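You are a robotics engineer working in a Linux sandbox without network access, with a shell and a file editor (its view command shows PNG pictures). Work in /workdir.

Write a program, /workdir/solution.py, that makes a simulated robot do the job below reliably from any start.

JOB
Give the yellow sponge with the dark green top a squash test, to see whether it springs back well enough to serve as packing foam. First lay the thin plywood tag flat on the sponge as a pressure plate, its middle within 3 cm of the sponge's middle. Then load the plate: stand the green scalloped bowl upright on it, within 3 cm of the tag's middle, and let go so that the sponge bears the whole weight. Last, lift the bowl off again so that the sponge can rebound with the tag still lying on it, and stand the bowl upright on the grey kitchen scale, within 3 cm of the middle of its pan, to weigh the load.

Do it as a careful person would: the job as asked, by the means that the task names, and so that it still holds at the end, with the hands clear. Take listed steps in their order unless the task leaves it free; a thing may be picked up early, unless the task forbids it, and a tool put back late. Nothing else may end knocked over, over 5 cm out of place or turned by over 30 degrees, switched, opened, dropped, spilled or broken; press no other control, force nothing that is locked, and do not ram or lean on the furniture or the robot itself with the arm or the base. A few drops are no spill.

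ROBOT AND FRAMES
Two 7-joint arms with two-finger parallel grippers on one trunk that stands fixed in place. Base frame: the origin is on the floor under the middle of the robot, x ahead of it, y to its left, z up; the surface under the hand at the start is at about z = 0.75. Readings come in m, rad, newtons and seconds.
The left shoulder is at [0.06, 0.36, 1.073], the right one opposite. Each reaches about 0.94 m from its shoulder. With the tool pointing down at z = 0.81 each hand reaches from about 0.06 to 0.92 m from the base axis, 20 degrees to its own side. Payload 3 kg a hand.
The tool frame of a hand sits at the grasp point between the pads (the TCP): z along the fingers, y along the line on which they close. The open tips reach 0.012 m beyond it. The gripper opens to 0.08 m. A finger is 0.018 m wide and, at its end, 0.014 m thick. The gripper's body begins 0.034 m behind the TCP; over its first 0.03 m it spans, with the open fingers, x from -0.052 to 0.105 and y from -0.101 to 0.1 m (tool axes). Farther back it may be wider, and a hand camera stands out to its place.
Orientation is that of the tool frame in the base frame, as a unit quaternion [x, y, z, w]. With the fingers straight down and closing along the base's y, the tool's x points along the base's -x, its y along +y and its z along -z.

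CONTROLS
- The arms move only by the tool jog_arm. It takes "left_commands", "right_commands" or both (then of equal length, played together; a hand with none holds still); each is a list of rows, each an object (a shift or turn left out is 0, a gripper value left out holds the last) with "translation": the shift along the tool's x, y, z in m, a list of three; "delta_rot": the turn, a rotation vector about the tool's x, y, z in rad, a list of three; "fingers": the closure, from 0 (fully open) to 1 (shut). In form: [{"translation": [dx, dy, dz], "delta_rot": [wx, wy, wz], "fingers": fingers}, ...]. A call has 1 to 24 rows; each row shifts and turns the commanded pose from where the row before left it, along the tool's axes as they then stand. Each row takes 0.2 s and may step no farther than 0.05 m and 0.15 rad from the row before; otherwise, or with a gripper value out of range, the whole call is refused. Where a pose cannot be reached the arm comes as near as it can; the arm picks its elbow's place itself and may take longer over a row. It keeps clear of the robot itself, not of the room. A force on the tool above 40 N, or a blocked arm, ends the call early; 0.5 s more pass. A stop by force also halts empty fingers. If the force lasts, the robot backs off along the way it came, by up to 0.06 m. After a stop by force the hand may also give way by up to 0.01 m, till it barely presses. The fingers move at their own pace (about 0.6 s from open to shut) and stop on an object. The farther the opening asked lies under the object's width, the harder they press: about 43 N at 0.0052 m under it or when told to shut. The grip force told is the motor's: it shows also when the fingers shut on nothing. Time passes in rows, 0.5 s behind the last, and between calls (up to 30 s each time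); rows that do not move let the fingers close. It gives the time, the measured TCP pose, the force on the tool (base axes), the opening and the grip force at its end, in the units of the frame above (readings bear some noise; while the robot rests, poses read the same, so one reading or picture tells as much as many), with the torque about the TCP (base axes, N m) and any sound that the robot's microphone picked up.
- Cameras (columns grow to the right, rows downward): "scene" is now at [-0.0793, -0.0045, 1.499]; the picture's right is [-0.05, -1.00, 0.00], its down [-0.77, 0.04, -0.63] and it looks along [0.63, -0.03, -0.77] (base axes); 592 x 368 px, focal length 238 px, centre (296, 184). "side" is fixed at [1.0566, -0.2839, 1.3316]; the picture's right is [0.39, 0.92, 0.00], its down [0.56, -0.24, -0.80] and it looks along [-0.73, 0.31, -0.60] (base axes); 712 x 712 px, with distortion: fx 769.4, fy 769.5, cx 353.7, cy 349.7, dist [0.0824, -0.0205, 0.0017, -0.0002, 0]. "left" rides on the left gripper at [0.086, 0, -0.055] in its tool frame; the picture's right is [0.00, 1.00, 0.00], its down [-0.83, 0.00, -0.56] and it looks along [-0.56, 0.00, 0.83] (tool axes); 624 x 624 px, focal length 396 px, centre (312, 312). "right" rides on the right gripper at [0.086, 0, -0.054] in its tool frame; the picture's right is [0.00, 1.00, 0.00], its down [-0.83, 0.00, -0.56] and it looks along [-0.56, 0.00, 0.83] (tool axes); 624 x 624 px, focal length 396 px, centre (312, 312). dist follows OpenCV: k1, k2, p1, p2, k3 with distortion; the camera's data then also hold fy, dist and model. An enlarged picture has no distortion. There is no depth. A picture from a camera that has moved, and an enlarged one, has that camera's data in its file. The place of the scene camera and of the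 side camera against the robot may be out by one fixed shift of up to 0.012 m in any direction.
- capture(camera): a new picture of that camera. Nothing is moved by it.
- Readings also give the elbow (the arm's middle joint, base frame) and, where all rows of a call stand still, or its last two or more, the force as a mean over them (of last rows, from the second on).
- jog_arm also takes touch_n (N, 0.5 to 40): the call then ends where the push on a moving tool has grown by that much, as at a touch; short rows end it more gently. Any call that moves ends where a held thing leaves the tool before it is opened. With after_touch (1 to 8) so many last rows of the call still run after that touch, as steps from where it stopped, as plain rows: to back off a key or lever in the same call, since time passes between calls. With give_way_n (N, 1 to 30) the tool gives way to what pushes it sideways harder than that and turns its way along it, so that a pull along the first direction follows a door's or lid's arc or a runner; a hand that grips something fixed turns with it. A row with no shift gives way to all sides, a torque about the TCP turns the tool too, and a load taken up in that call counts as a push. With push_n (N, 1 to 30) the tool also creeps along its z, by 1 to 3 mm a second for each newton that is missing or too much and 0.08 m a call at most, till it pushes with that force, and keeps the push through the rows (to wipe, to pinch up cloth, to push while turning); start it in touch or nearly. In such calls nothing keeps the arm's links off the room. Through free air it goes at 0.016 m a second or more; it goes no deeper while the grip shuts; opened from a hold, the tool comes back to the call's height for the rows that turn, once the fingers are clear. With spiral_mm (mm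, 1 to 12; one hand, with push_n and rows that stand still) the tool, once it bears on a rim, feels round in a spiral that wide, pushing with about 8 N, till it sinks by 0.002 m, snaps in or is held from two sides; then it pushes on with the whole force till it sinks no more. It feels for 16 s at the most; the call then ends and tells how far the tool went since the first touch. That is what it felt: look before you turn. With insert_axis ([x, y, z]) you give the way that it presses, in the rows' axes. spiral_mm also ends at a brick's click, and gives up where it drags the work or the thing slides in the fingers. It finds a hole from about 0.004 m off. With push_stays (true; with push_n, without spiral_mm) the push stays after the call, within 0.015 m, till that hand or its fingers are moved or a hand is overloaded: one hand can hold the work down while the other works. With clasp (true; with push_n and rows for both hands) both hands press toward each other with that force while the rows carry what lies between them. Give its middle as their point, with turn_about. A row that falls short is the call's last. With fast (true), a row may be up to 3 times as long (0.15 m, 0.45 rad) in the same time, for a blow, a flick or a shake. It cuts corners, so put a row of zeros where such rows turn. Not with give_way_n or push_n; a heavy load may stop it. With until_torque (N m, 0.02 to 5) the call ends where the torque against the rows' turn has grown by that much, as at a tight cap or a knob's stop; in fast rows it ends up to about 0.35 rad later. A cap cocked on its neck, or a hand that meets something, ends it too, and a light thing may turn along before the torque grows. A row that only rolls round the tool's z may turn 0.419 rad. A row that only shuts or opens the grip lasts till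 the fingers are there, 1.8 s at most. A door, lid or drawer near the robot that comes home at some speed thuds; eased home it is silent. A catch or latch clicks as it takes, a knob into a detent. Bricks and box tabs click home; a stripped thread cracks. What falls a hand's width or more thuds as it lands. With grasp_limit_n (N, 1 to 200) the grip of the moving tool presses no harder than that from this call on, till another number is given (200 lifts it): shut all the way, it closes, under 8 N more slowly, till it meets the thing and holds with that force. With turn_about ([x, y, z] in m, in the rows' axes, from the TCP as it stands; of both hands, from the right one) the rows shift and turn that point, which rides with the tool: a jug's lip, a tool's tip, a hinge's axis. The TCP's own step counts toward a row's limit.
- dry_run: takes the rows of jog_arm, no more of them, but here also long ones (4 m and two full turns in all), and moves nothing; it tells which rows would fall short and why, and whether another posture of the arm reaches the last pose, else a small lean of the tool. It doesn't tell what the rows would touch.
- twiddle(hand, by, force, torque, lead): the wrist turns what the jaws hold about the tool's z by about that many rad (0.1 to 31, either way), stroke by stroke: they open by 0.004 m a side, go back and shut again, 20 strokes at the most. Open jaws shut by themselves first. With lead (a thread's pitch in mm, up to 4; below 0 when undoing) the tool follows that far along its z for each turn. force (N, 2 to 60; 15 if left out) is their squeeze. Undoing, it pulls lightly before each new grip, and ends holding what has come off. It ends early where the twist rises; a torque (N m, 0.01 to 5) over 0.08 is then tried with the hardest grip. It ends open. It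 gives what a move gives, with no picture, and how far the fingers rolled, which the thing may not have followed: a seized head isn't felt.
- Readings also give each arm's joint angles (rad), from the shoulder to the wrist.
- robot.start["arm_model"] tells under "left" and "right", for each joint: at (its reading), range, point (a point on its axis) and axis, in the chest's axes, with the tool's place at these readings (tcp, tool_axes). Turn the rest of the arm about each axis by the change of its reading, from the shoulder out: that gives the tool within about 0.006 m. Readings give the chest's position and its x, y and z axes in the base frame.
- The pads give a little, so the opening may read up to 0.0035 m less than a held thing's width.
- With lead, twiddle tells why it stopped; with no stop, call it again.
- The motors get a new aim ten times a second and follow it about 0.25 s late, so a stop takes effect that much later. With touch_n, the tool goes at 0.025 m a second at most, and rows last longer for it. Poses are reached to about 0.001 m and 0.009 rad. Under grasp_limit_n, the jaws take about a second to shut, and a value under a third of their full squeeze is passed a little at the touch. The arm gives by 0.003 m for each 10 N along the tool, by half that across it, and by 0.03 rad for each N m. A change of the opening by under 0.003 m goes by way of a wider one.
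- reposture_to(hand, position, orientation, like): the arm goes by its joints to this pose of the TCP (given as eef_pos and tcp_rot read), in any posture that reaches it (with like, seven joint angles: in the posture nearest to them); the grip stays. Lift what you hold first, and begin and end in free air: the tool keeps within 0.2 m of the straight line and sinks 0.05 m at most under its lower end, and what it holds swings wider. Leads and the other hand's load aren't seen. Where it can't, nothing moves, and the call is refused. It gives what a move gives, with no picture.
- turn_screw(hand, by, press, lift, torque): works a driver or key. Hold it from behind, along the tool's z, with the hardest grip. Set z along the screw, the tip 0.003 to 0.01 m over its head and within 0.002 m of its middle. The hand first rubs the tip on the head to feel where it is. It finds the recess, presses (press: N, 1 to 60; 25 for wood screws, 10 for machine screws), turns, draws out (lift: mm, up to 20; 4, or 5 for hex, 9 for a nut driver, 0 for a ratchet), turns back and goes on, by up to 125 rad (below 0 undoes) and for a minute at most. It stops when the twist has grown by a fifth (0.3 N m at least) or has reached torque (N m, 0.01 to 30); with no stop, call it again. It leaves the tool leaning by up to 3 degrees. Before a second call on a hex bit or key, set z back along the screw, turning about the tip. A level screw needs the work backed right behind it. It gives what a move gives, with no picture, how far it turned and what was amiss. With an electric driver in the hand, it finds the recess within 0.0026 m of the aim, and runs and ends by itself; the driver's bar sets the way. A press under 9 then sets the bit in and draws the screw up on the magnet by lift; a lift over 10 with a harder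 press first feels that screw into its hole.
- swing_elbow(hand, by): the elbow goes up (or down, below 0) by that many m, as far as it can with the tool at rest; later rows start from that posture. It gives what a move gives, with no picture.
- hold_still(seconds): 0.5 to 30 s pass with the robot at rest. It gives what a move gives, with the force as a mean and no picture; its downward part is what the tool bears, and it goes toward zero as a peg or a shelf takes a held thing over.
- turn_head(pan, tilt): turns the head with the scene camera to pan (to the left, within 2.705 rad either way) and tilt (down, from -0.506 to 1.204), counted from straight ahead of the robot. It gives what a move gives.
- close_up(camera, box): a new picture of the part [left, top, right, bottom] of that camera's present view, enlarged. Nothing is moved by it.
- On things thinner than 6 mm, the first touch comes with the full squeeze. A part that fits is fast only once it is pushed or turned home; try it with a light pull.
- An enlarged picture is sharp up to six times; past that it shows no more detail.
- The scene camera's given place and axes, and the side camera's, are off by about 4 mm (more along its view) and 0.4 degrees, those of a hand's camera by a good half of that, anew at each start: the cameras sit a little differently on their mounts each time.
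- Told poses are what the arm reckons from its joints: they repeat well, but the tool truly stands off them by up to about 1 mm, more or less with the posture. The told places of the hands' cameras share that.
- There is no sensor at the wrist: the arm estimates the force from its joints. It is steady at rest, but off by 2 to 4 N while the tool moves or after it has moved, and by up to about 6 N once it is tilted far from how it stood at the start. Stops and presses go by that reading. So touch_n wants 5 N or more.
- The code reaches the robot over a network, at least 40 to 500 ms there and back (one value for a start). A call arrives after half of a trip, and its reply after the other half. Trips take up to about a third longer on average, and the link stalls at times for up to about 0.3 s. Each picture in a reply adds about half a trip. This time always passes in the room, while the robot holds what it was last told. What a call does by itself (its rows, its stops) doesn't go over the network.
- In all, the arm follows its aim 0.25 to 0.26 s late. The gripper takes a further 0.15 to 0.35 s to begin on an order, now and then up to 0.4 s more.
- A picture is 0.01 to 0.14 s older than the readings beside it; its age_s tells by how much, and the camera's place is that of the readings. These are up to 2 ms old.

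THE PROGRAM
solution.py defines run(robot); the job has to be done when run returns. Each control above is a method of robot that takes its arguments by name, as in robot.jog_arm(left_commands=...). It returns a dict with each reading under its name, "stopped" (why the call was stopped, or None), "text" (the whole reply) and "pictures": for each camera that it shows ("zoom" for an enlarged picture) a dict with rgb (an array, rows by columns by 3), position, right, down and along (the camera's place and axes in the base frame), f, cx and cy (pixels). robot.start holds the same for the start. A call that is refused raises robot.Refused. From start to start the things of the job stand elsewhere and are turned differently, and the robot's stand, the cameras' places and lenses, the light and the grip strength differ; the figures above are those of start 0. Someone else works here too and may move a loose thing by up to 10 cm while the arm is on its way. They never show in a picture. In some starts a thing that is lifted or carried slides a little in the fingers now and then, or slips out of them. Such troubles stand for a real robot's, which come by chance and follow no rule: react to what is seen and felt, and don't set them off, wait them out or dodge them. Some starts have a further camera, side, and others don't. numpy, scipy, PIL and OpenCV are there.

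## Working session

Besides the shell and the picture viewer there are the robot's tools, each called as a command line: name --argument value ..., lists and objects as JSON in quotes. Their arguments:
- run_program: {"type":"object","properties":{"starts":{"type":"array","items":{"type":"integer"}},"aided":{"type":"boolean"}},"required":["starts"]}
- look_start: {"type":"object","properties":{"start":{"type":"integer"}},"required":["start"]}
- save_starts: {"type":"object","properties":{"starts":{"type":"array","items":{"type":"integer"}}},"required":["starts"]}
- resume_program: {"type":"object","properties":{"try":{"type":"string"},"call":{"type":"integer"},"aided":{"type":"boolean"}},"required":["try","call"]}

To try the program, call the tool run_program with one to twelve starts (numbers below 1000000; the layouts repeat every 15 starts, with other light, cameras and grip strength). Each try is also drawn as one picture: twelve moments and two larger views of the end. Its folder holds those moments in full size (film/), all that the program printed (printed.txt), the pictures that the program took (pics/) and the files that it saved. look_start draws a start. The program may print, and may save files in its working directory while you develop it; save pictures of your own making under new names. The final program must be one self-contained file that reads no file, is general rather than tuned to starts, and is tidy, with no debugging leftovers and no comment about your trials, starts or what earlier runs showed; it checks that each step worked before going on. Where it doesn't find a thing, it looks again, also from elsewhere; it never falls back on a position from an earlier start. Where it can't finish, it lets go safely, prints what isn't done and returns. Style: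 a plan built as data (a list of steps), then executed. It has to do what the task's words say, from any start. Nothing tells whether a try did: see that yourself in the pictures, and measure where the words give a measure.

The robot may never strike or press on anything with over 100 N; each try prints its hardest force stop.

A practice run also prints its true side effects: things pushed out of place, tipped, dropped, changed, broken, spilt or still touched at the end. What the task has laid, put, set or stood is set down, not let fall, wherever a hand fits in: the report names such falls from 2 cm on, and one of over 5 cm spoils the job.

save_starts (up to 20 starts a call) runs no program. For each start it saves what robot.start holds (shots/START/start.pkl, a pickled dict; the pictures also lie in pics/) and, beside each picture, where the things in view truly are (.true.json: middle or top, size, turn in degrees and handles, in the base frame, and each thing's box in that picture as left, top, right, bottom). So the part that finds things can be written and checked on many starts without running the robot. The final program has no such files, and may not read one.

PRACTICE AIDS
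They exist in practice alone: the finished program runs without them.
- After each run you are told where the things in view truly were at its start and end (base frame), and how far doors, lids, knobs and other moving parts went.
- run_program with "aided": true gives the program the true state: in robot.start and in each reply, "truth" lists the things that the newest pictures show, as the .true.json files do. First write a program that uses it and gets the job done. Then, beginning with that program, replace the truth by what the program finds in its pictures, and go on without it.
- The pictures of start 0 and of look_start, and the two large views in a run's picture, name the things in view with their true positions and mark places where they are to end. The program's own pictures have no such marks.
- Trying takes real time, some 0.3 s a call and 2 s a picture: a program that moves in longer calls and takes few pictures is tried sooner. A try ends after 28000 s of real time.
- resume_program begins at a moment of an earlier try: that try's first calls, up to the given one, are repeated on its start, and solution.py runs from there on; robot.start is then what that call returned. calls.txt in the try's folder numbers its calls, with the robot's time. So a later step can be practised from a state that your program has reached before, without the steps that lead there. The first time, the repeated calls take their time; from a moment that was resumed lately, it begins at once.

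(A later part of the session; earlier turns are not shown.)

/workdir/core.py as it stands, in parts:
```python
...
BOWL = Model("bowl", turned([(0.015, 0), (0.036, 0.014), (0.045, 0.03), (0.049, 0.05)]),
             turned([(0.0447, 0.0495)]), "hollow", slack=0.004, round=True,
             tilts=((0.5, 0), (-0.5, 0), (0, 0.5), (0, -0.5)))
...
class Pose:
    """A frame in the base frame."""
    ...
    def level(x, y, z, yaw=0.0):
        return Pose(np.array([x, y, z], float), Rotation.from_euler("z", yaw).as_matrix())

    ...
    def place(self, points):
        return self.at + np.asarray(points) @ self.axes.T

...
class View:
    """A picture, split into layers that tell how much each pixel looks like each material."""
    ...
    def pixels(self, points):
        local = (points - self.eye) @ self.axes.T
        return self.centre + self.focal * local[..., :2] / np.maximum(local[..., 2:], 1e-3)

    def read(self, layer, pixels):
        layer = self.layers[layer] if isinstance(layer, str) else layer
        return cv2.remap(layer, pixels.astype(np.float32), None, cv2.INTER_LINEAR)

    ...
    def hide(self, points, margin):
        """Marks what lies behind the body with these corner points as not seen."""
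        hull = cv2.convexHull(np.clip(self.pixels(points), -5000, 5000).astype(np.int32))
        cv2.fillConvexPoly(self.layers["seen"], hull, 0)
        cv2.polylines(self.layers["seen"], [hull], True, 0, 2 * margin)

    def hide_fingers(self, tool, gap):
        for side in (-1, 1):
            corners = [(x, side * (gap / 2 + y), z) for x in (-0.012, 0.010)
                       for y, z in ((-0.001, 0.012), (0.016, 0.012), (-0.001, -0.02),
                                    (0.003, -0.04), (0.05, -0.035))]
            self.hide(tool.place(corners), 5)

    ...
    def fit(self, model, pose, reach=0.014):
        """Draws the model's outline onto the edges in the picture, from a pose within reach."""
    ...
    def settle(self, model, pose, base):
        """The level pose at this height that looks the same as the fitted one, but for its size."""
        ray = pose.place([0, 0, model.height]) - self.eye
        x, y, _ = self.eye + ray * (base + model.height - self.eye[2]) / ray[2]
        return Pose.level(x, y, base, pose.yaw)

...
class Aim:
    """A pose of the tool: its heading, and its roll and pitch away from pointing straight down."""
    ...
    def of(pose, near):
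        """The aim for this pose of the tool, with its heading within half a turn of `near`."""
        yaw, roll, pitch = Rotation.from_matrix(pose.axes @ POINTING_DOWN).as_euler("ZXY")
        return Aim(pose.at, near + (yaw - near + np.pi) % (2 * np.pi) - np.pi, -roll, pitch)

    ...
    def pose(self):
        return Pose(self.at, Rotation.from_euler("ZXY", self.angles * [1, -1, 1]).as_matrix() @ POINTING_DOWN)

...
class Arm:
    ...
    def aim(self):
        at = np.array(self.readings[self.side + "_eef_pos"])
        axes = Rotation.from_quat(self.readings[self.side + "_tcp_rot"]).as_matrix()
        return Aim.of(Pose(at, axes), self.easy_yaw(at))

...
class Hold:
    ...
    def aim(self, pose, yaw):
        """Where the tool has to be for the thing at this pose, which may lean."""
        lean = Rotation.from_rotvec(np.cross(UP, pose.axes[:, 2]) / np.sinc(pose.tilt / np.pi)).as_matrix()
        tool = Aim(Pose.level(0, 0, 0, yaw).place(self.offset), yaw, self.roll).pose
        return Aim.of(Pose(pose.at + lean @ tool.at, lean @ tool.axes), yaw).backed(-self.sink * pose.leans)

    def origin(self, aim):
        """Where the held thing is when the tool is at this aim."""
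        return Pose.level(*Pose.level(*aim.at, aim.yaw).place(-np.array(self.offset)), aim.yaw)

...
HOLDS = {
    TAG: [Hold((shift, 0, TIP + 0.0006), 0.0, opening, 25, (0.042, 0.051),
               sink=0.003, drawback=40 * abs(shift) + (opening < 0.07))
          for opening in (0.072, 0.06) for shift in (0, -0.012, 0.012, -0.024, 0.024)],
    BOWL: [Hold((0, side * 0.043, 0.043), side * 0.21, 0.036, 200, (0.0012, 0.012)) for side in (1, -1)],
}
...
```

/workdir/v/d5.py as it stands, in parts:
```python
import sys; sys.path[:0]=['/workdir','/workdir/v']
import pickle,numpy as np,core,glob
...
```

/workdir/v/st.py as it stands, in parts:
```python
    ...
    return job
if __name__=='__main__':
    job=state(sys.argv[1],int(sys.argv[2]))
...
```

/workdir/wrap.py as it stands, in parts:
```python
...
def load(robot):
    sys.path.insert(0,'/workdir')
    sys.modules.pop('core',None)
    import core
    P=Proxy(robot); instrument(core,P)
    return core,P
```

View /tmp/m.png

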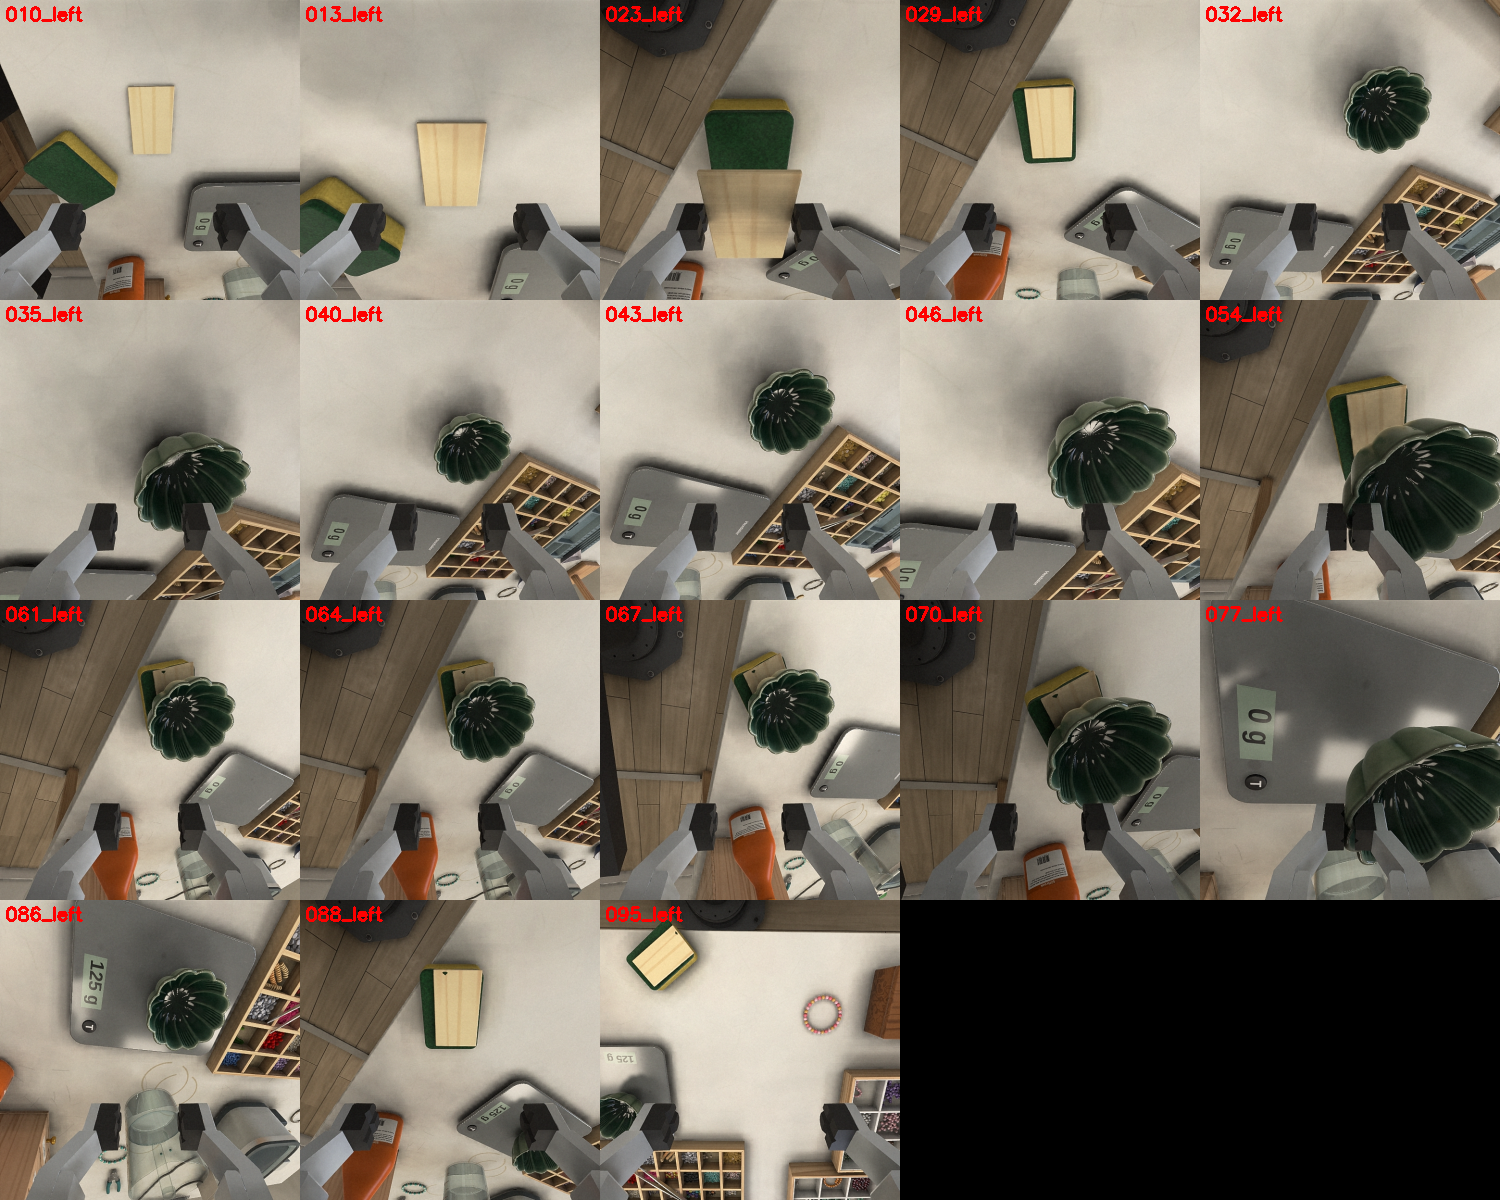

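View /tmp/m2.png

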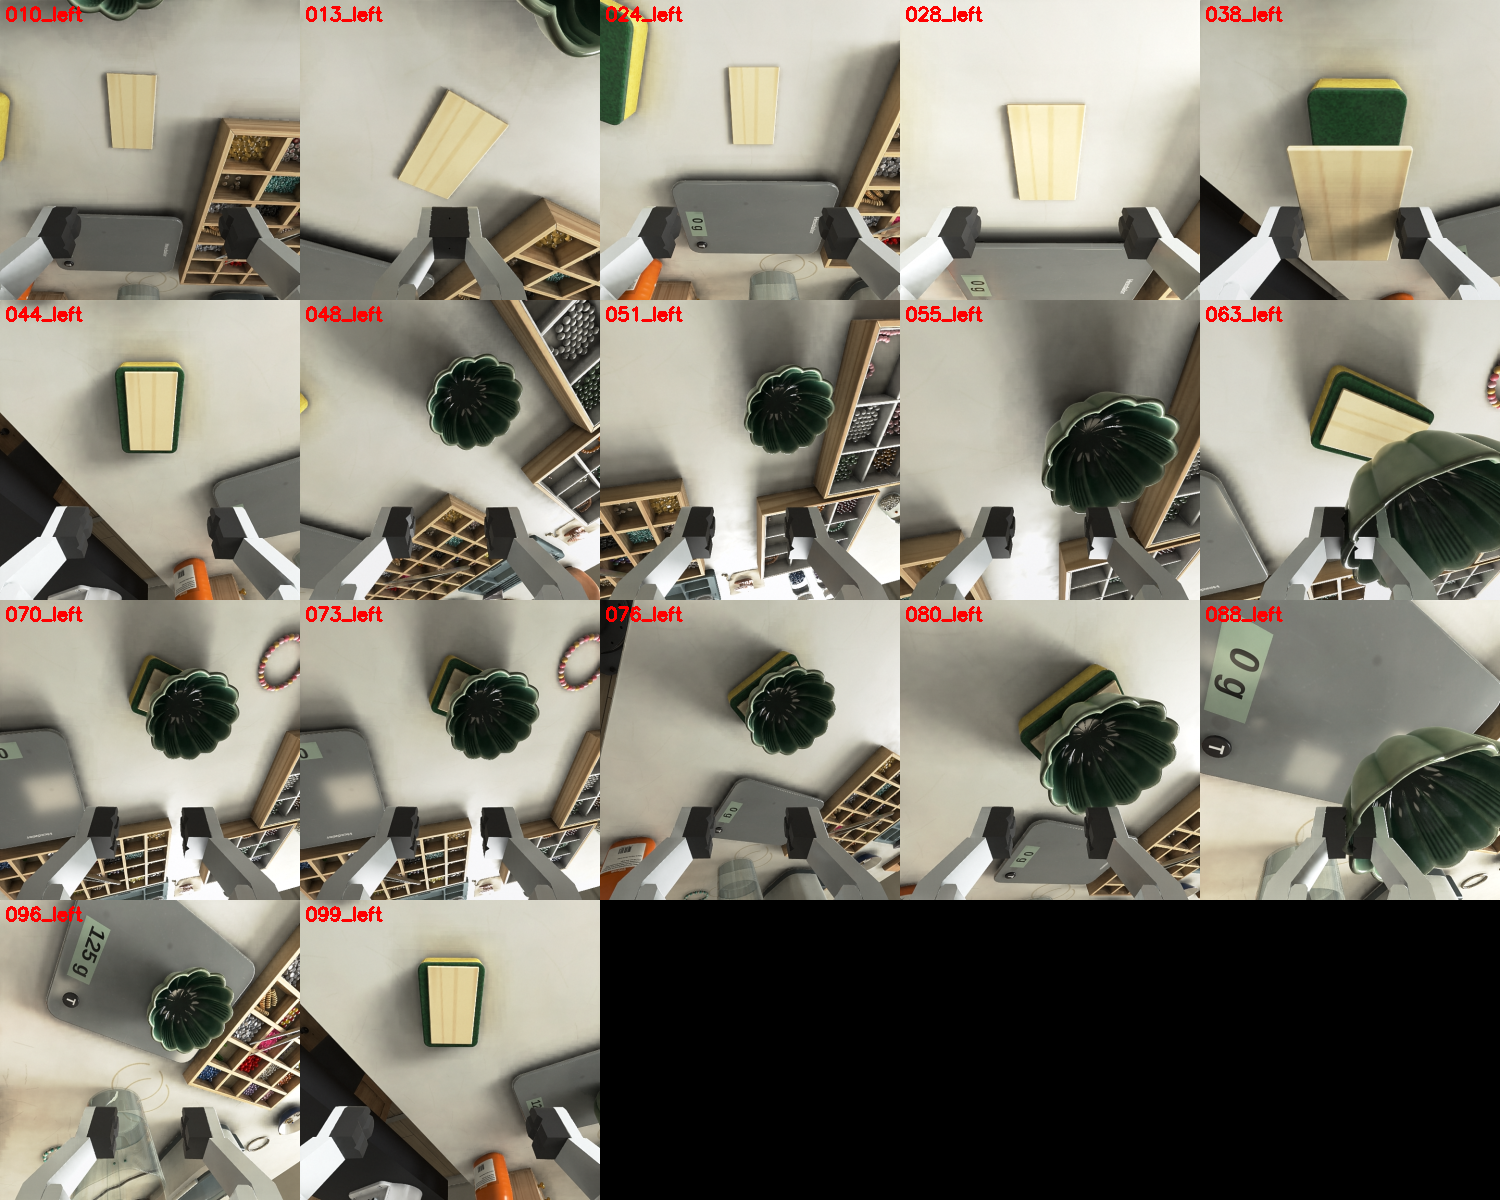

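```bash
cd /workdir && python - <<'EOF'
import cv2,numpy as np
P='runs/019_start28/pics/'
def crop(n,cx,cy,r=130):
    im=cv2.imread(P+n+'_left.png'); s=im.shape[0]/300
    x,y=int(cx*s),int(cy*s)
    im=cv2.copyMakeBorder(im,r,r,r,r,cv2.BORDER_CONSTANT)
    return cv2.resize(im[y:y+2*r,x:x+2*r],(520,520),interpolation=cv2.INTER_CUBIC)
cv2.imwrite('/tmp/m.png',np.vstack([np.hstack([crop('023',150,140),crop('029',145,120),crop('054',170,120)]),np.hstack([crop('070',170,110),crop('088',150,105),crop('095',62,58,90)])]))
EOF
```

```text
(no output)
```

View /tmp/m.png

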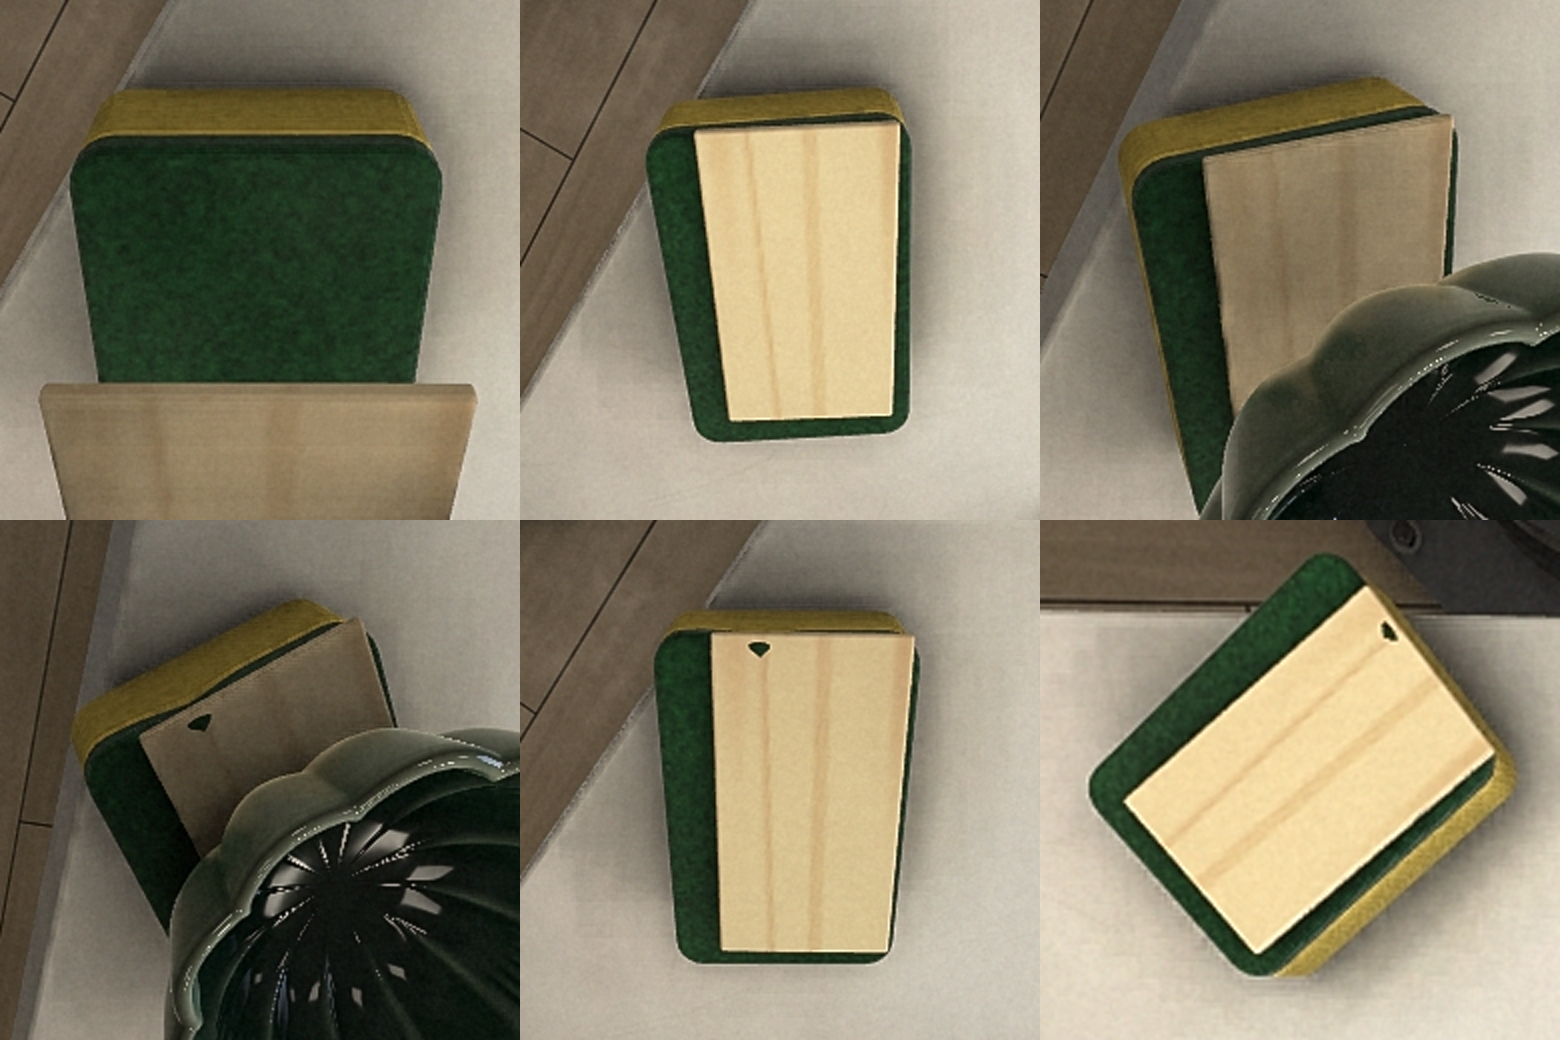

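```bash
cd /workdir && cat runs/019_start28/pics/054_left.json; echo; cat > v/inhand.py <<'EOF'
import sys,glob,json,cv2,numpy as np
sys.path.insert(0,'/workdir')
import core as C
def pic(f):
    d=json.load(open(f[:-4]+'.json')); d['rgb']=cv2.imread(f)[...,::-1].copy(); return d
def held(f):
    im=cv2.imread(f).astype(int); h=im.shape[0]
    p=im[int(.68*h):int(.75*h),int(.44*h):int(.56*h)]
    return (p.mean(2)<90).mean()>0.85
if __name__=='__main__':
    out=[]
    for r in sys.argv[1:]:
        for f in sorted(glob.glob(r+'/pics/*_left.png'))[1:]:
            im=cv2.imread(f).astype(int); h=im.shape[0]
            p=im[int(.6*h):int(.72*h),int(.7*h):int(.9*h)]
            if held(f) and (p.mean(2)<80).mean()>0.7:
                o=cv2.resize(cv2.imread(f)[int(.3*h):,int(.3*h):],(200,200),interpolation=cv2.INTER_AREA)
                cv2.putText(o,r[-2:]+':'+f.split('/')[-1][:3],(3,15),0,.5,(0,0,255),2); out.append(o); print(f)
    while len(out)%8: out.append(np.zeros((200,200,3),np.uint8))
    cv2.imwrite('/tmp/m.png',np.vstack([np.hstack(out[i:i+8]) for i in range(0,len(out),8)]))
EOF
python v/inhand.py runs/018_start2? runs/019_start?? > /tmp/held.txt; wc -l /tmp/held.txt
```

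```text
{"position": [0.2944, 0.0583, 0.9204], "right": [0.8471, 0.4883, 0.2102], "down": [0.3105, -0.7754, 0.5497], "along": [0.4314, -0.4004, -0.8085], "f": 395.7, "cx": 312.0, "cy": 312.0, "age_s": 0.037}
25 /tmp/held.txt
```

View /tmp/m.png

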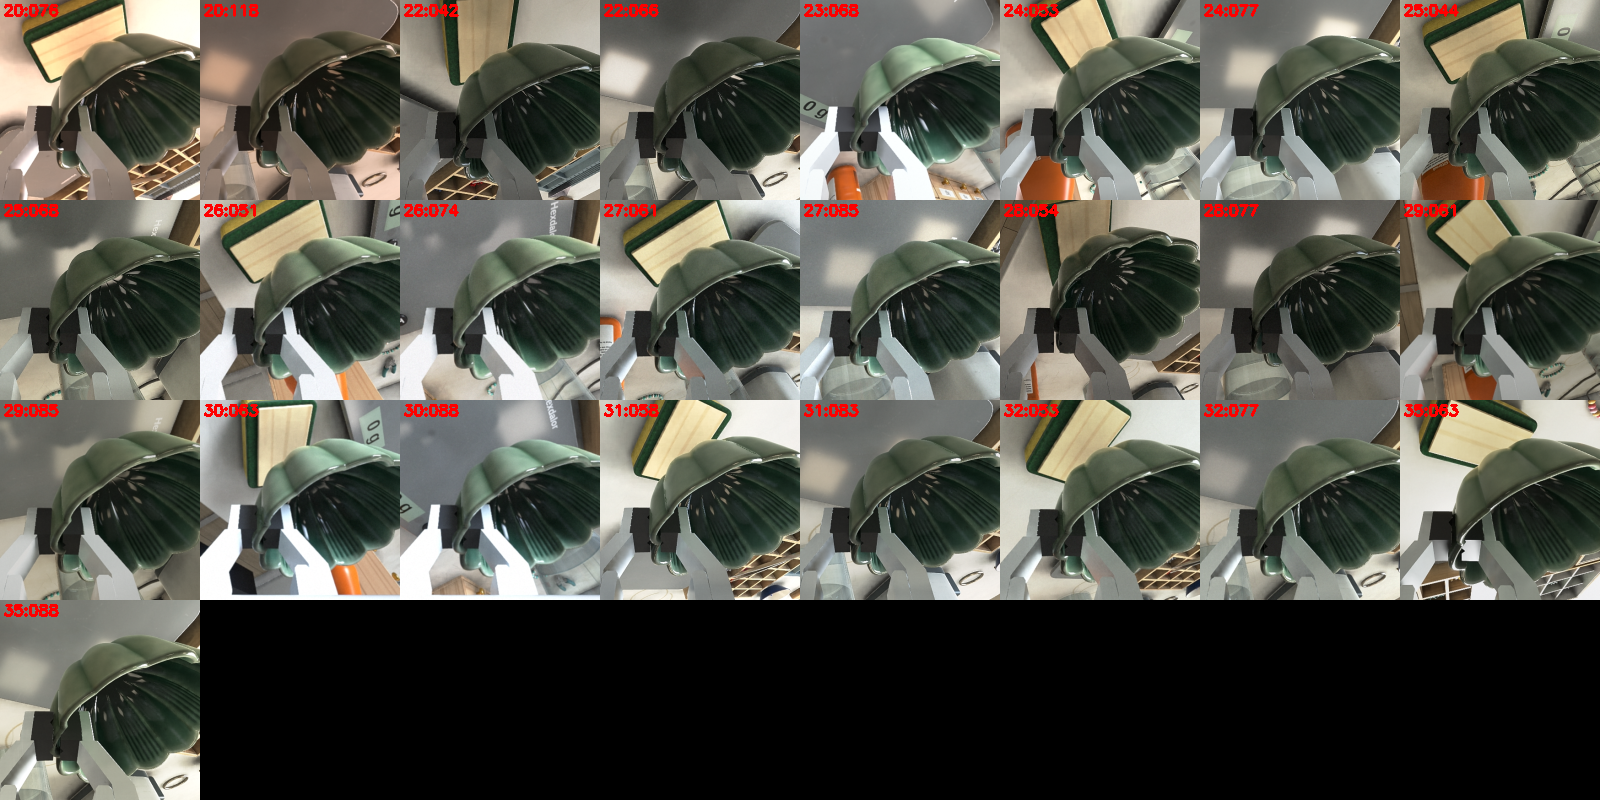

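```bash
cd /workdir && cat > v/inhand2.py <<'EOF'
import sys,glob,json,cv2,numpy as np
sys.path.insert(0,'/workdir'); sys.path.insert(0,'/workdir/v')
import core as C
from inhand import pic
from scipy.spatial.transform import Rotation as R
CAM=np.array([[0,1,0],[-0.83,0,-0.56],[-0.56,0,0.83]],float); CAM/=np.linalg.norm(CAM,axis=1)[:,None]
def tool_of(p):
    A=np.array([p[k] for k in('right','down','along')])
    M=R.from_matrix(A.T@CAM).as_matrix()
    return C.Pose(np.array(p['position'])-M@[0.086,0,-0.055],M)
out=[]
for f in open('/tmp/held.txt').read().split():
    p=pic(f); tool=tool_of(p); aim=C.Aim.of(tool,0.0)
    hold=C.HOLDS[C.BOWL][0 if aim.roll>0 else 1]
    v=C.View(p); v.hide_fingers(tool,0.004)
    g=hold.origin(aim)
    m=v.fit(C.BOWL,g,reach=0.008)
    d=(m.pose.at-g.at)@g.axes*1000; n=np.degrees(m.pose.axes[:,2]@g.axes)[:2]
    print(f[-22:],'d',d.round(1),'tilt',n.round(1),'view %.2f sup %.2f hold %.2f'%(m.in_view,m.support,m.hold))
    im=cv2.imread(f)
    lay=cv2.cvtColor((v.layers['hollow']*v.layers['seen']*255).astype(np.uint8),cv2.COLOR_GRAY2BGR)
    for pose,c in((g,(0,0,255)),(m.pose,(0,255,255))):
        for q in v.pixels(pose.place(C.BOWL.face)): cv2.circle(im,tuple(int(x) for x in q),3,c,-1)
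    h=im.shape[0]
    o=np.hstack([cv2.resize(x[int(.3*h):,int(.3*h):],(200,200),interpolation=cv2.INTER_AREA) for x in (im,lay)])
    cv2.putText(o,f.split('/')[1][-2:]+':'+f.split('/')[-1][:3],(3,15),0,.5,(0,0,255),2); out.append(o)
while len(out)%4: out.append(np.zeros((200,400,3),np.uint8))
cv2.imwrite('/tmp/m.png',np.vstack([np.hstack(out[i:i+4]) for i in range(0,len(out),4)]))
EOF
python v/inhand2.py
```

```text
rt20/pics/076_left.png d [ 5.5 -0.3 -3.4] tilt [-2.8  1.3] view 0.39 sup 0.94 hold 0.05
rt20/pics/118_left.png d [ 4.9 -1.6 -4.3] tilt [-2.2  0.9] view 0.39 sup 0.58 hold 0.04
rt22/pics/042_left.png d [ 3.4 -1.5  0.9] tilt [0.5 2.8] view 0.31 sup 1.00 hold 0.02
rt22/pics/066_left.png d [ 1.5 -0.1 -0.3] tilt [-0.4  2.3] view 0.33 sup 0.96 hold 0.02
rt23/pics/068_left.png d [ 4.2 -1.9 -3.1] tilt [-0.7  2.2] view 0.38 sup 0.97 hold 0.04
rt24/pics/053_left.png d [ 0.8 -1.1  0.8] tilt [-1.  2.] view 0.31 sup 1.00 hold 0.02
rt24/pics/077_left.png d [ 0.6 -1.3 -0.2] tilt [-0.4  2.1] view 0.34 sup 0.93 hold 0.03
rt25/pics/044_left.png d [-1.6 -2.4 -0.2] tilt [0.8 1.1] view 0.34 sup 1.00 hold 0.03
rt25/pics/068_left.png d [-3.4 -2.  -1.8] tilt [1.9 1.1] view 0.35 sup 0.96 hold 0.03
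rt26/pics/051_left.png d [-1.6  1.3  0.5] tilt [0.5 0.3] view 0.30 sup 0.96 hold 0.01
rt26/pics/074_left.png d [-3.3  0.8  0.4] tilt [1.8 0.6] view 0.30 sup 0.83 hold 0.01
rt27/pics/061_left.png d [ 3.9 -2.5 -1.6] tilt [-0.4  2.2] view 0.35 sup 1.00 hold 0.04
rt27/pics/085_left.png d [-1.6 -3.1 -0.9] tilt [2.1 1.4] view 0.34 sup 0.96 hold 0.03
rt28/pics/054_left.png d [ 5.2 -5.6 -5.6] tilt [-1.7  7.2] view 0.55 sup 0.66 hold 0.09
rt28/pics/077_left.png d [ 4.2 -3.5 -6.1] tilt [-1.8  3.4] view 0.45 sup 0.94 hold 0.08
rt29/pics/061_left.png d [-6.  -0.1  0.3] tilt [1.4 0.9] view 0.31 sup 0.96 hold 0.02
rt29/pics/085_left.png d [-3.8  1.9  0. ] tilt [0.1 1.3] view 0.31 sup 0.88 hold 0.01
rt30/pics/063_left.png d [ 4.7  1.  -2.5] tilt [-0.9  0.9] view 0.34 sup 0.96 hold 0.03
rt30/pics/088_left.png d [ 3.   1.4 -3.2] tilt [0.8 1.1] view 0.35 sup 0.96 hold 0.03
rt31/pics/058_left.png d [ 1.9 -5.2 -1.2] tilt [-1.2  3.5] view 0.39 sup 1.00 hold 0.05
rt31/pics/083_left.png d [ 3.  -3.7 -2.7] tilt [-1.4  3.1] view 0.40 sup 0.97 hold 0.06
rt32/pics/053_left.png d [-1.6  2.6  1.1] tilt [2.2 0.1] view 0.29 sup 0.91 hold 0.01
rt32/pics/077_left.png d [-4.8  4.4  2. ] tilt [ 3.7 -0.8] view 0.26 sup 0.95 hold 0.01
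rt35/pics/063_left.png d [ 1.4 -1.3  3.7] tilt [-0.5  1.7] view 0.28 sup 0.95 hold 0.01
rt35/pics/088_left.png d [ 2.3  0.7 -1.3] tilt [-1.1  0.8] view 0.34 sup 0.85 hold 0.03
```

View /tmp/m.png

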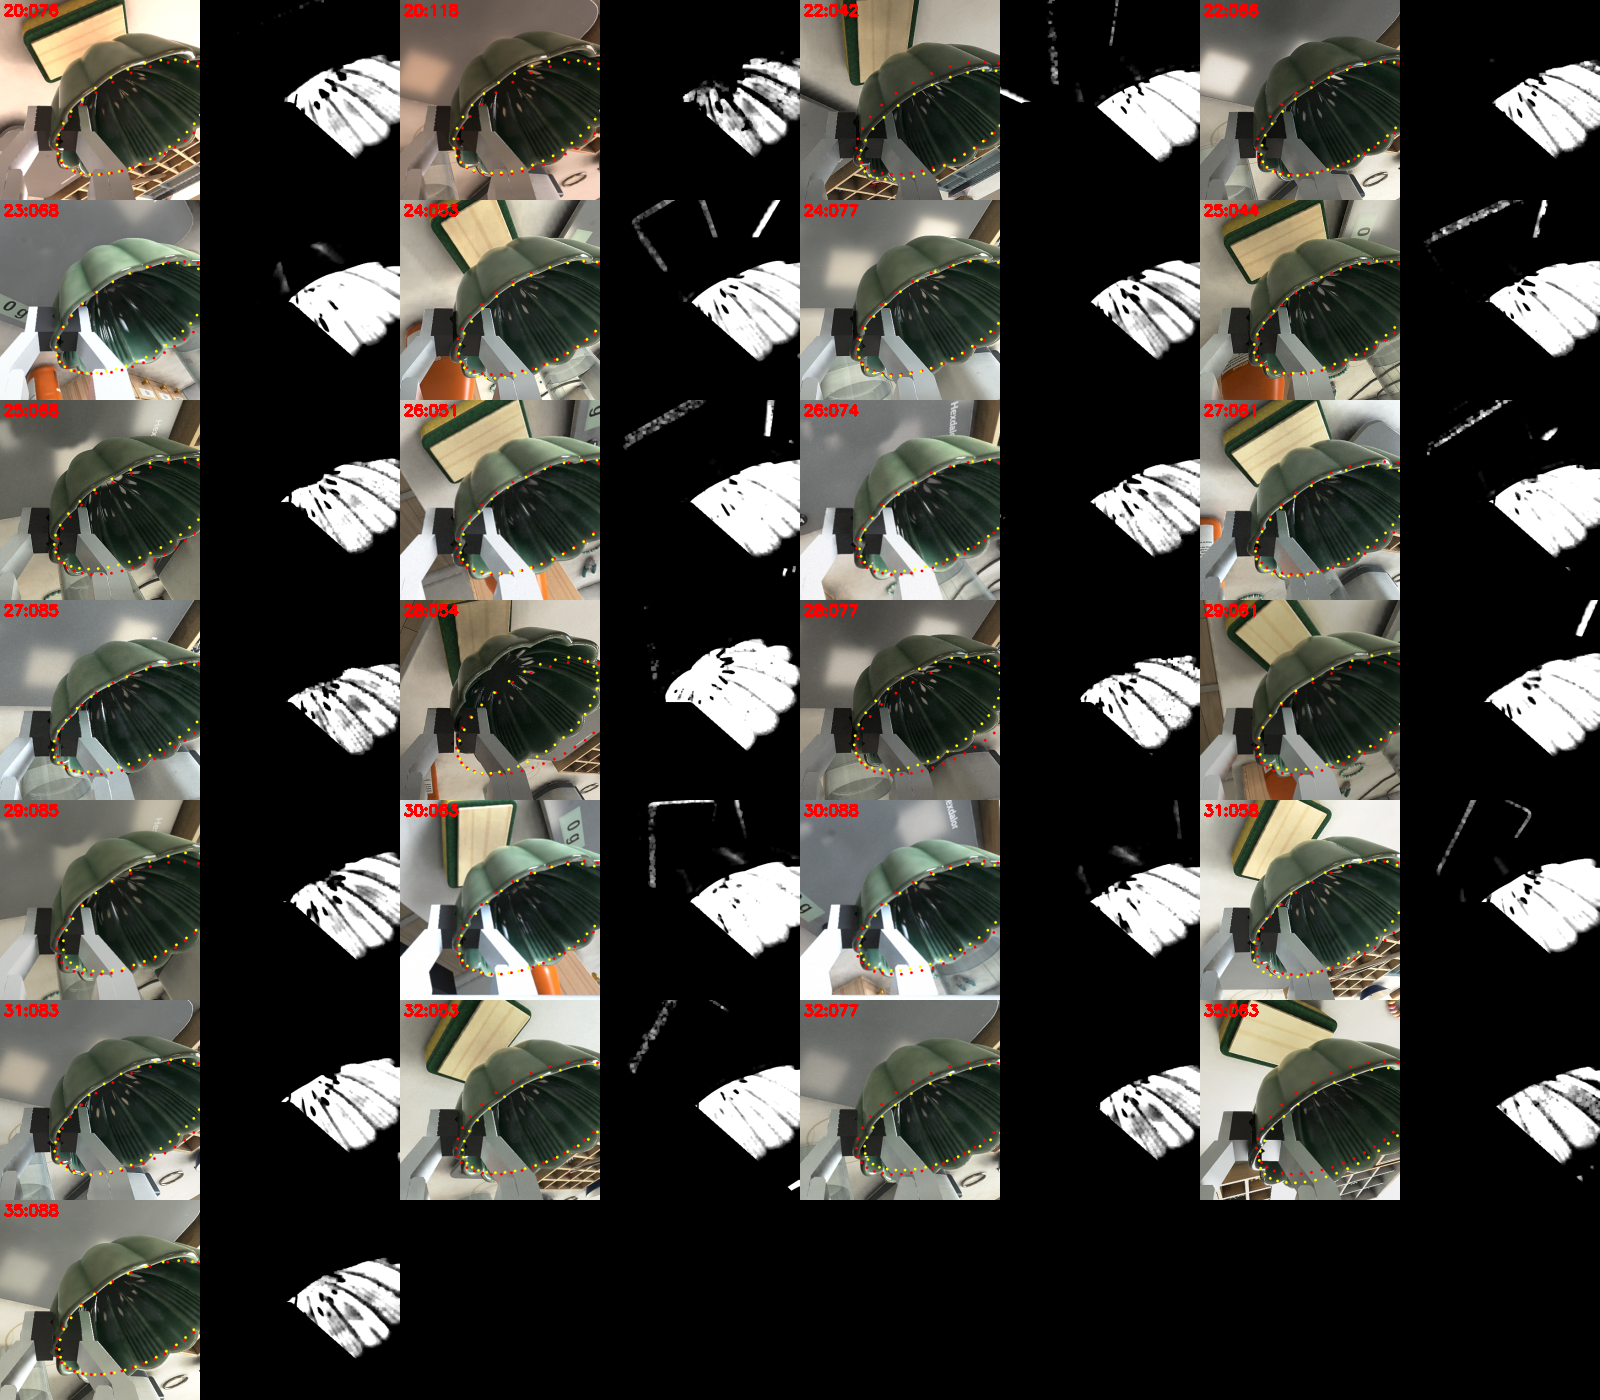

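```bash
cd /workdir && cat > /tmp/t.py <<'EOF'
import sys,glob,json,cv2,numpy as np
sys.path.insert(0,'/workdir'); sys.path.insert(0,'/workdir/v')
import core as C
from inhand import pic
from scipy.spatial.transform import Rotation as R
CAM=np.array([[0,1,0],[-0.83,0,-0.56],[-0.56,0,0.83]],float); CAM/=np.linalg.norm(CAM,axis=1)[:,None]
def tool_of(p):
    A=np.array([p[k] for k in('right','down','along')])
    M=R.from_matrix(A.T@CAM).as_matrix()
    return C.Pose(np.array(p['position'])-M@[0.086,0,-0.055],M)
p=pic('runs/019_start28/pics/054_left.png'); tool=tool_of(p); aim=C.Aim.of(tool,0.0)
hold=C.HOLDS[C.BOWL][0 if aim.roll>0 else 1]
v=C.View(p); v.hide_fingers(tool,0.004); g=hold.origin(aim)
for dz in (0,.006,.012,.018):
    m=v.fit(C.BOWL,C.Pose(g.at+dz*tool.axes[:,2],g.axes),reach=0.008)
    d=(m.pose.at-g.at)@g.axes*1000; n=np.degrees(m.pose.axes[:,2]@g.axes)[:2]
    print(dz,'d',d.round(1),'tilt',n.round(1),'view %.2f sup %.2f hold %.2f'%(m.in_view,m.support,m.hold))
for n in ('088','096'):
    p=pic(f'runs/019_start35/pics/{n}_left.png'); tool=tool_of(p); aim=C.Aim.of(tool,0.0)
    v=C.View(p); v.hide_fingers(tool,0.004 if n=='088' else 0.032)
    if n=='088':
        o=hold.origin(aim); print('assumed bowl',o.at.round(4)); v.hide(o.place(C.BOWL.body*[1.1,1.05,1]-0.002*C.UP),4)
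    m=v.fit(C.SCALE,C.Pose.level(0.6,-0.1,0.75,0)); s=v.settle(C.SCALE,m.pose,0.75)
    print(n,'scale',m.pose.at.round(4),s.at.round(4),np.degrees(s.yaw).round(1),m.in_view,m.support,m.hold,m.good)
EOF
python /tmp/t.py; ls runs | tr '\n' ' '; cat wrap.py | head -60
```

```text
0 d [ 5.2 -5.6 -5.6] tilt [-1.7  7.2] view 0.55 sup 0.66 hold 0.09
0.006 d [ 4.9 -2.  -9.6] tilt [-7.6  2.9] view 0.61 sup 0.92 hold 0.16
0.012 d [  5.6  -1.4 -10.3] tilt [-8.   2.7] view 0.60 sup 0.90 hold 0.16
0.018 d [  6.   -0.4 -10.7] tilt [-7.9  2. ] view 0.61 sup 0.88 hold 0.15
assumed bowl [ 0.6246 -0.1009  0.8076]
088 scale [ 0.6088 -0.0966  0.755 ] [ 0.6116 -0.0982  0.75  ] -0.5 0.3625 0.9310344827586207 0.0836848583106974 True
096 scale [ 0.5993 -0.0963  0.755 ] [ 0.6012 -0.0971  0.75  ] 0.0 0.7875 1.0 0.3239514960306358 True
002_start0 003_start0 004_start0 005_start0 005_start1 005_start10 005_start11 005_start2 005_start3 005_start4 005_start5 005_start6 005_start7 005_start8 005_start9 006_start0 006_start11 006_start12 006_start13 006_start14 006_start2 006_start4 006_start6 006_start7 006_start9 007_start7 007_start9 008_start0 008_start1 008_start3 009_start0 009_start3 009_start5 010_start1 010_start5 011_start12 011_start13 011_start14 011_start2 011_start7 011_start9 012_start10 012_start11 012_start6 012_start8 013_start4 013_start8 014_start10 014_start4 015_start10 015_start4 015_start6 016_start10 016_start2 016_start4 016_start6 017_start0 017_start10 017_start13 017_start3 017_start7 017_start8 018_start20 018_start21 018_start22 018_start23 019_start24 019_start25 019_start26 019_start27 019_start28 019_start29 019_start30 019_start31 019_start32 019_start33 019_start34 019_start35 import sys,pickle,time,builtins,traceback,numpy as np
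from scipy.spatial.transform import Rotation as Ro
class Proxy:
    def __init__(s,robot,save=True):
        s.r=robot; s.start=robot.start; s.Refused=robot.Refused; s.f=open('log.txt','w'); s.n=0; s.T={}; s.last=dict(robot.start); s.save=save; s.t=time.process_time(); s.side='left'
    def w(s,*a): s.f.write(' '.join(map(str,a))+'\n'); s.f.flush()
    def __getattr__(s,name):
        fn=getattr(s.r,name)
        def call(**kw):
            cpu=time.process_time()-s.t
            fr=[f.name for f in traceback.extract_stack()[:-1] if f.filename.endswith('core.py') and f.name not in('run','attempt','jog','<genexpr>')]
            rep=fn(**kw); s.n+=1
            if 'left_eef_pos' in rep: s.last=rep
            for t in rep.get('truth') or []: s.T[t['name']]=t
            if 'right_commands' in kw: s.side='right'
            if 'left_commands' in kw: s.side='left'
            l=s.last; h=s.side; p=np.array(l[h+'_eef_pos']); R=Ro.from_quat(l[h+'_tcp_rot']).as_matrix()
            o=f"{s.n:3d} t={l['time_s']:6.1f} cpu={cpu:.2f} {name[:7]} {'/'.join(fr)} {h[0]}{p.round(4).tolist()} yaw={np.degrees(np.arctan2(-R[1,0],-R[0,0])):.0f} gap={l[h+'_finger_gap']:.4f} Fz={l[h+'_wrist_force'][2]}"
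            if name=='dry_run' and 'every row is in reach' not in rep['text']: o+=' DRY:'+rep['text'][:200]
            if name!='dry_run':
              for n in ['plywood gift tag','green scalloped bowl','sponge']:
                t=s.T.get(n)
                if t and 'truth' in rep: o+=f" |{n[-4:]} {t['centre']} {t.get('yaw','')} {t.get('tilt','')}"
            if rep.get('stopped'): o+=' STOP:'+rep['stopped'][:110]
            if rep.get('heard'): o+=' HEARD:'+str(rep['heard'])
            s.w(o)
            if rep.get('pictures') and s.save:
                d={k:v for k,v in rep.items()}; d['last']={k:v for k,v in l.items() if k not in('pictures','truth','arm_model')}; d['where']=fr
                pickle.dump(d,open(f'{s.n:03d}.pkl','wb'))
            s.t=time.process_time()
            return rep
        return call
def instrument(core,P):
    loc=core.Job.locate
    NM={'tag':'plywood gift tag','bowl':'green scalloped bowl','sponge':'sponge','scale':'kitchen scale'}
    def locate(job,view,model,anywhere=True):
        ok=loc(job,view,model,anywhere)
        if ok or anywhere:
            o=f'      see {model.name} {ok}'
            if ok:
                p=job.places[model]; o+=f' {p.at.round(4).tolist()} yaw {np.degrees(p.yaw):.0f} tilt {np.degrees(p.tilt):.0f}'
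                t=P.T.get(NM[model.name])
                if t: 
                    e=np.hypot(*(p.at[:2]-t['centre'][:2]))*1000; o+=f' err {e:.1f}'+(' BIG' if e>8 and view.eye[2]<1.4 else '')
            P.w(o)
        return ok
    core.Job.locate=locate
    ch=core.Job.choose
    def choose(job,*a,**k):
        m=ch(job,*a,**k); P.w('      choose',m.hold.offset,m.hold.opening,'take %.0f put %.0f room %.3f'%(np.degrees(m.take.yaw),np.degrees(m.put.yaw),m.take.room)+' putroom %.3f'%m.put.room); return m
    core.Job.choose=choose
    sl=core.Job.free_tag
    def slide(job):
        w='push' if job.places[core.TAG].leans else 'slide'
        builtins.print('t=%.0f'%P.last['time_s'],w); P.w('##',w); return sl(job)
    core.Job.free_tag=slide
    def pr(*a):
        P.w('##',*a)
        if not str(a[0]).startswith('done'): builtins.print('t=%.0f'%P.last['time_s'],' '.join(map(str,a)).replace('setback: the ','')[:60])
    core.print=pr
```

```bash
cd /workdir && cat > v/inhand3.py <<'EOF'
import sys,glob,pickle,numpy as np
sys.path.insert(0,'/workdir')
import core as C
from scipy.spatial.transform import Rotation as R
rows=[]
for f in sorted(glob.glob('runs/0*/[0-9][0-9][0-9].pkl')):
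    try: d=pickle.load(open(f,'rb'))
    except Exception as e: continue
    if 'left' not in d.get('pictures',{}): continue
    l=d['last']; gap=l['left_finger_gap']
    if not 0.0012<gap<0.012: continue
    t=[t for t in d.get('truth') or [] if t['name']=='green scalloped bowl']
    if not t: continue
    t=t[0]
    tool=C.Pose(np.array(l['left_eef_pos']),R.from_quat(l['left_tcp_rot']).as_matrix()); aim=C.Aim.of(tool,0.0)
    if abs(abs(aim.roll)-0.21)>0.03: continue
    hold=C.HOLDS[C.BOWL][0 if aim.roll>0 else 1]; g=hold.origin(aim)
    v=C.View(d['pictures']['left']); v.hide_fingers(tool,gap)
    ms=[v.fit(C.BOWL,C.Pose(g.at+dz*tool.axes[:,2],g.axes),reach=0.008) for dz in (0,0.008)]
    m=max(ms,key=lambda m:m.merit)
    mid=m.pose.place([0,0,0.025]); nom=g.place([0,0,0.025]); tr=np.array(t['centre'])
    rows.append((f,(tr-nom)@g.axes*1000,(mid-nom)@g.axes*1000,m,t.get('tilt'),aim.roll))
pickle.dump([(r[0],r[1],r[2],r[3].in_view,r[3].support,r[3].hold,r[3].good) for r in rows],open('/tmp/rows.pkl','wb'))
print(len(rows))
T=np.array([r[1] for r in rows]); E=np.array([r[2] for r in rows]); G=np.array([r[3].good for r in rows])
print('true mean',T.mean(0).round(1),'sd',T.std(0).round(1)); print('est err mean',(E-T).mean(0).round(1),'sd',(E-T).std(0).round(1))
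print('good',G.sum(),'true',T[G].mean(0).round(1),T[G].std(0).round(1),'err',(E-T)[G].mean(0).round(1),(E-T)[G].std(0).round(1))
for r in sorted(rows,key=lambda r:r[1][2])[:8]+sorted([r for r in rows if r[3].good],key=lambda r:r[2][2])[:6]:
    m=r[3]; print(r[0][5:],'true',r[1].round(0),r[4],'est',r[2].round(0),'tilt %.0f view %.2f sup %.2f hold %.2f'%(np.degrees(m.pose.tilt),m.in_view,m.support,m.hold),'roll %.1f'%r[5])
EOF
python v/inhand3.py
```

```text
31
true mean [-0.3  0.5 -0.6] sd [1.1 0.7 1.3]
est err mean [ 2.  -0.2 -1.3] sd [2.9 2.7 2.6]
good 7 true [-0.   0.9 -1.7] [0.7 0.6 1.8] err [ 2.1 -2.9 -3.1] [2.2 1.9 1.6]
011_start13/056.pkl true [-1.  2. -6.] 0 est [ 1. -3. -9.] tilt 5 view 0.55 sup 0.80 hold 0.11 roll -0.2
011_start12/086.pkl true [-0.  0. -3.] 3 est [-2. -3. -5.] tilt 3 view 0.41 sup 1.00 hold 0.06 roll -0.2
012_start6/086.pkl true [ 0.  2. -3.] 2 est [ 6. -0. -4.] tilt 3 view 0.36 sup 0.97 hold 0.04 roll -0.2
012_start6/088.pkl true [ 0.  1. -2.] 2 est [ 2. -2. -1.] tilt 4 view 0.33 sup 0.96 hold 0.02 roll -0.2
013_start8/072.pkl true [ 1.  1. -1.] 0 est [ 6. -2. -3.] tilt 5 view 0.40 sup 0.94 hold 0.07 roll -0.2
011_start13/036.pkl true [ 1.  1. -1.] 1 est [ 0. -4. -3.] tilt 3 view 0.40 sup 1.00 hold 0.06 roll -0.2
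010_start5/074.pkl true [-1.  1. -1.] 1 est [ 3.  3. -7.] tilt 1 view 0.39 sup 1.00 hold 0.04 roll -0.2
009_start3/056.pkl true [ 0.  1. -1.] 0 est [ 1. -3. -1.] tilt 2 view 0.33 sup 0.96 hold 0.03 roll -0.2
011_start13/056.pkl true [-1.  2. -6.] 0 est [ 1. -3. -9.] tilt 5 view 0.55 sup 0.80 hold 0.11 roll -0.2
011_start12/109.pkl true [ 0.  1. -0.] 3 est [ 2.  2. -6.] tilt 3 view 0.40 sup 1.00 hold 0.05 roll -0.2
011_start12/086.pkl true [-0.  0. -3.] 3 est [-2. -3. -5.] tilt 3 view 0.41 sup 1.00 hold 0.06 roll -0.2
010_start5/054.pkl true [ 0.  0. -0.] 0 est [ 4. -1. -5.] tilt 4 view 0.40 sup 1.00 hold 0.07 roll -0.2
011_start12/152.pkl true [-0.  1. -1.] 1 est [ 2. -3. -4.] tilt 3 view 0.39 sup 0.87 hold 0.06 roll -0.2
011_start13/036.pkl true [ 1.  1. -1.] 1 est [ 0. -4. -3.] tilt 3 view 0.40 sup 1.00 hold 0.06 roll -0.2
```

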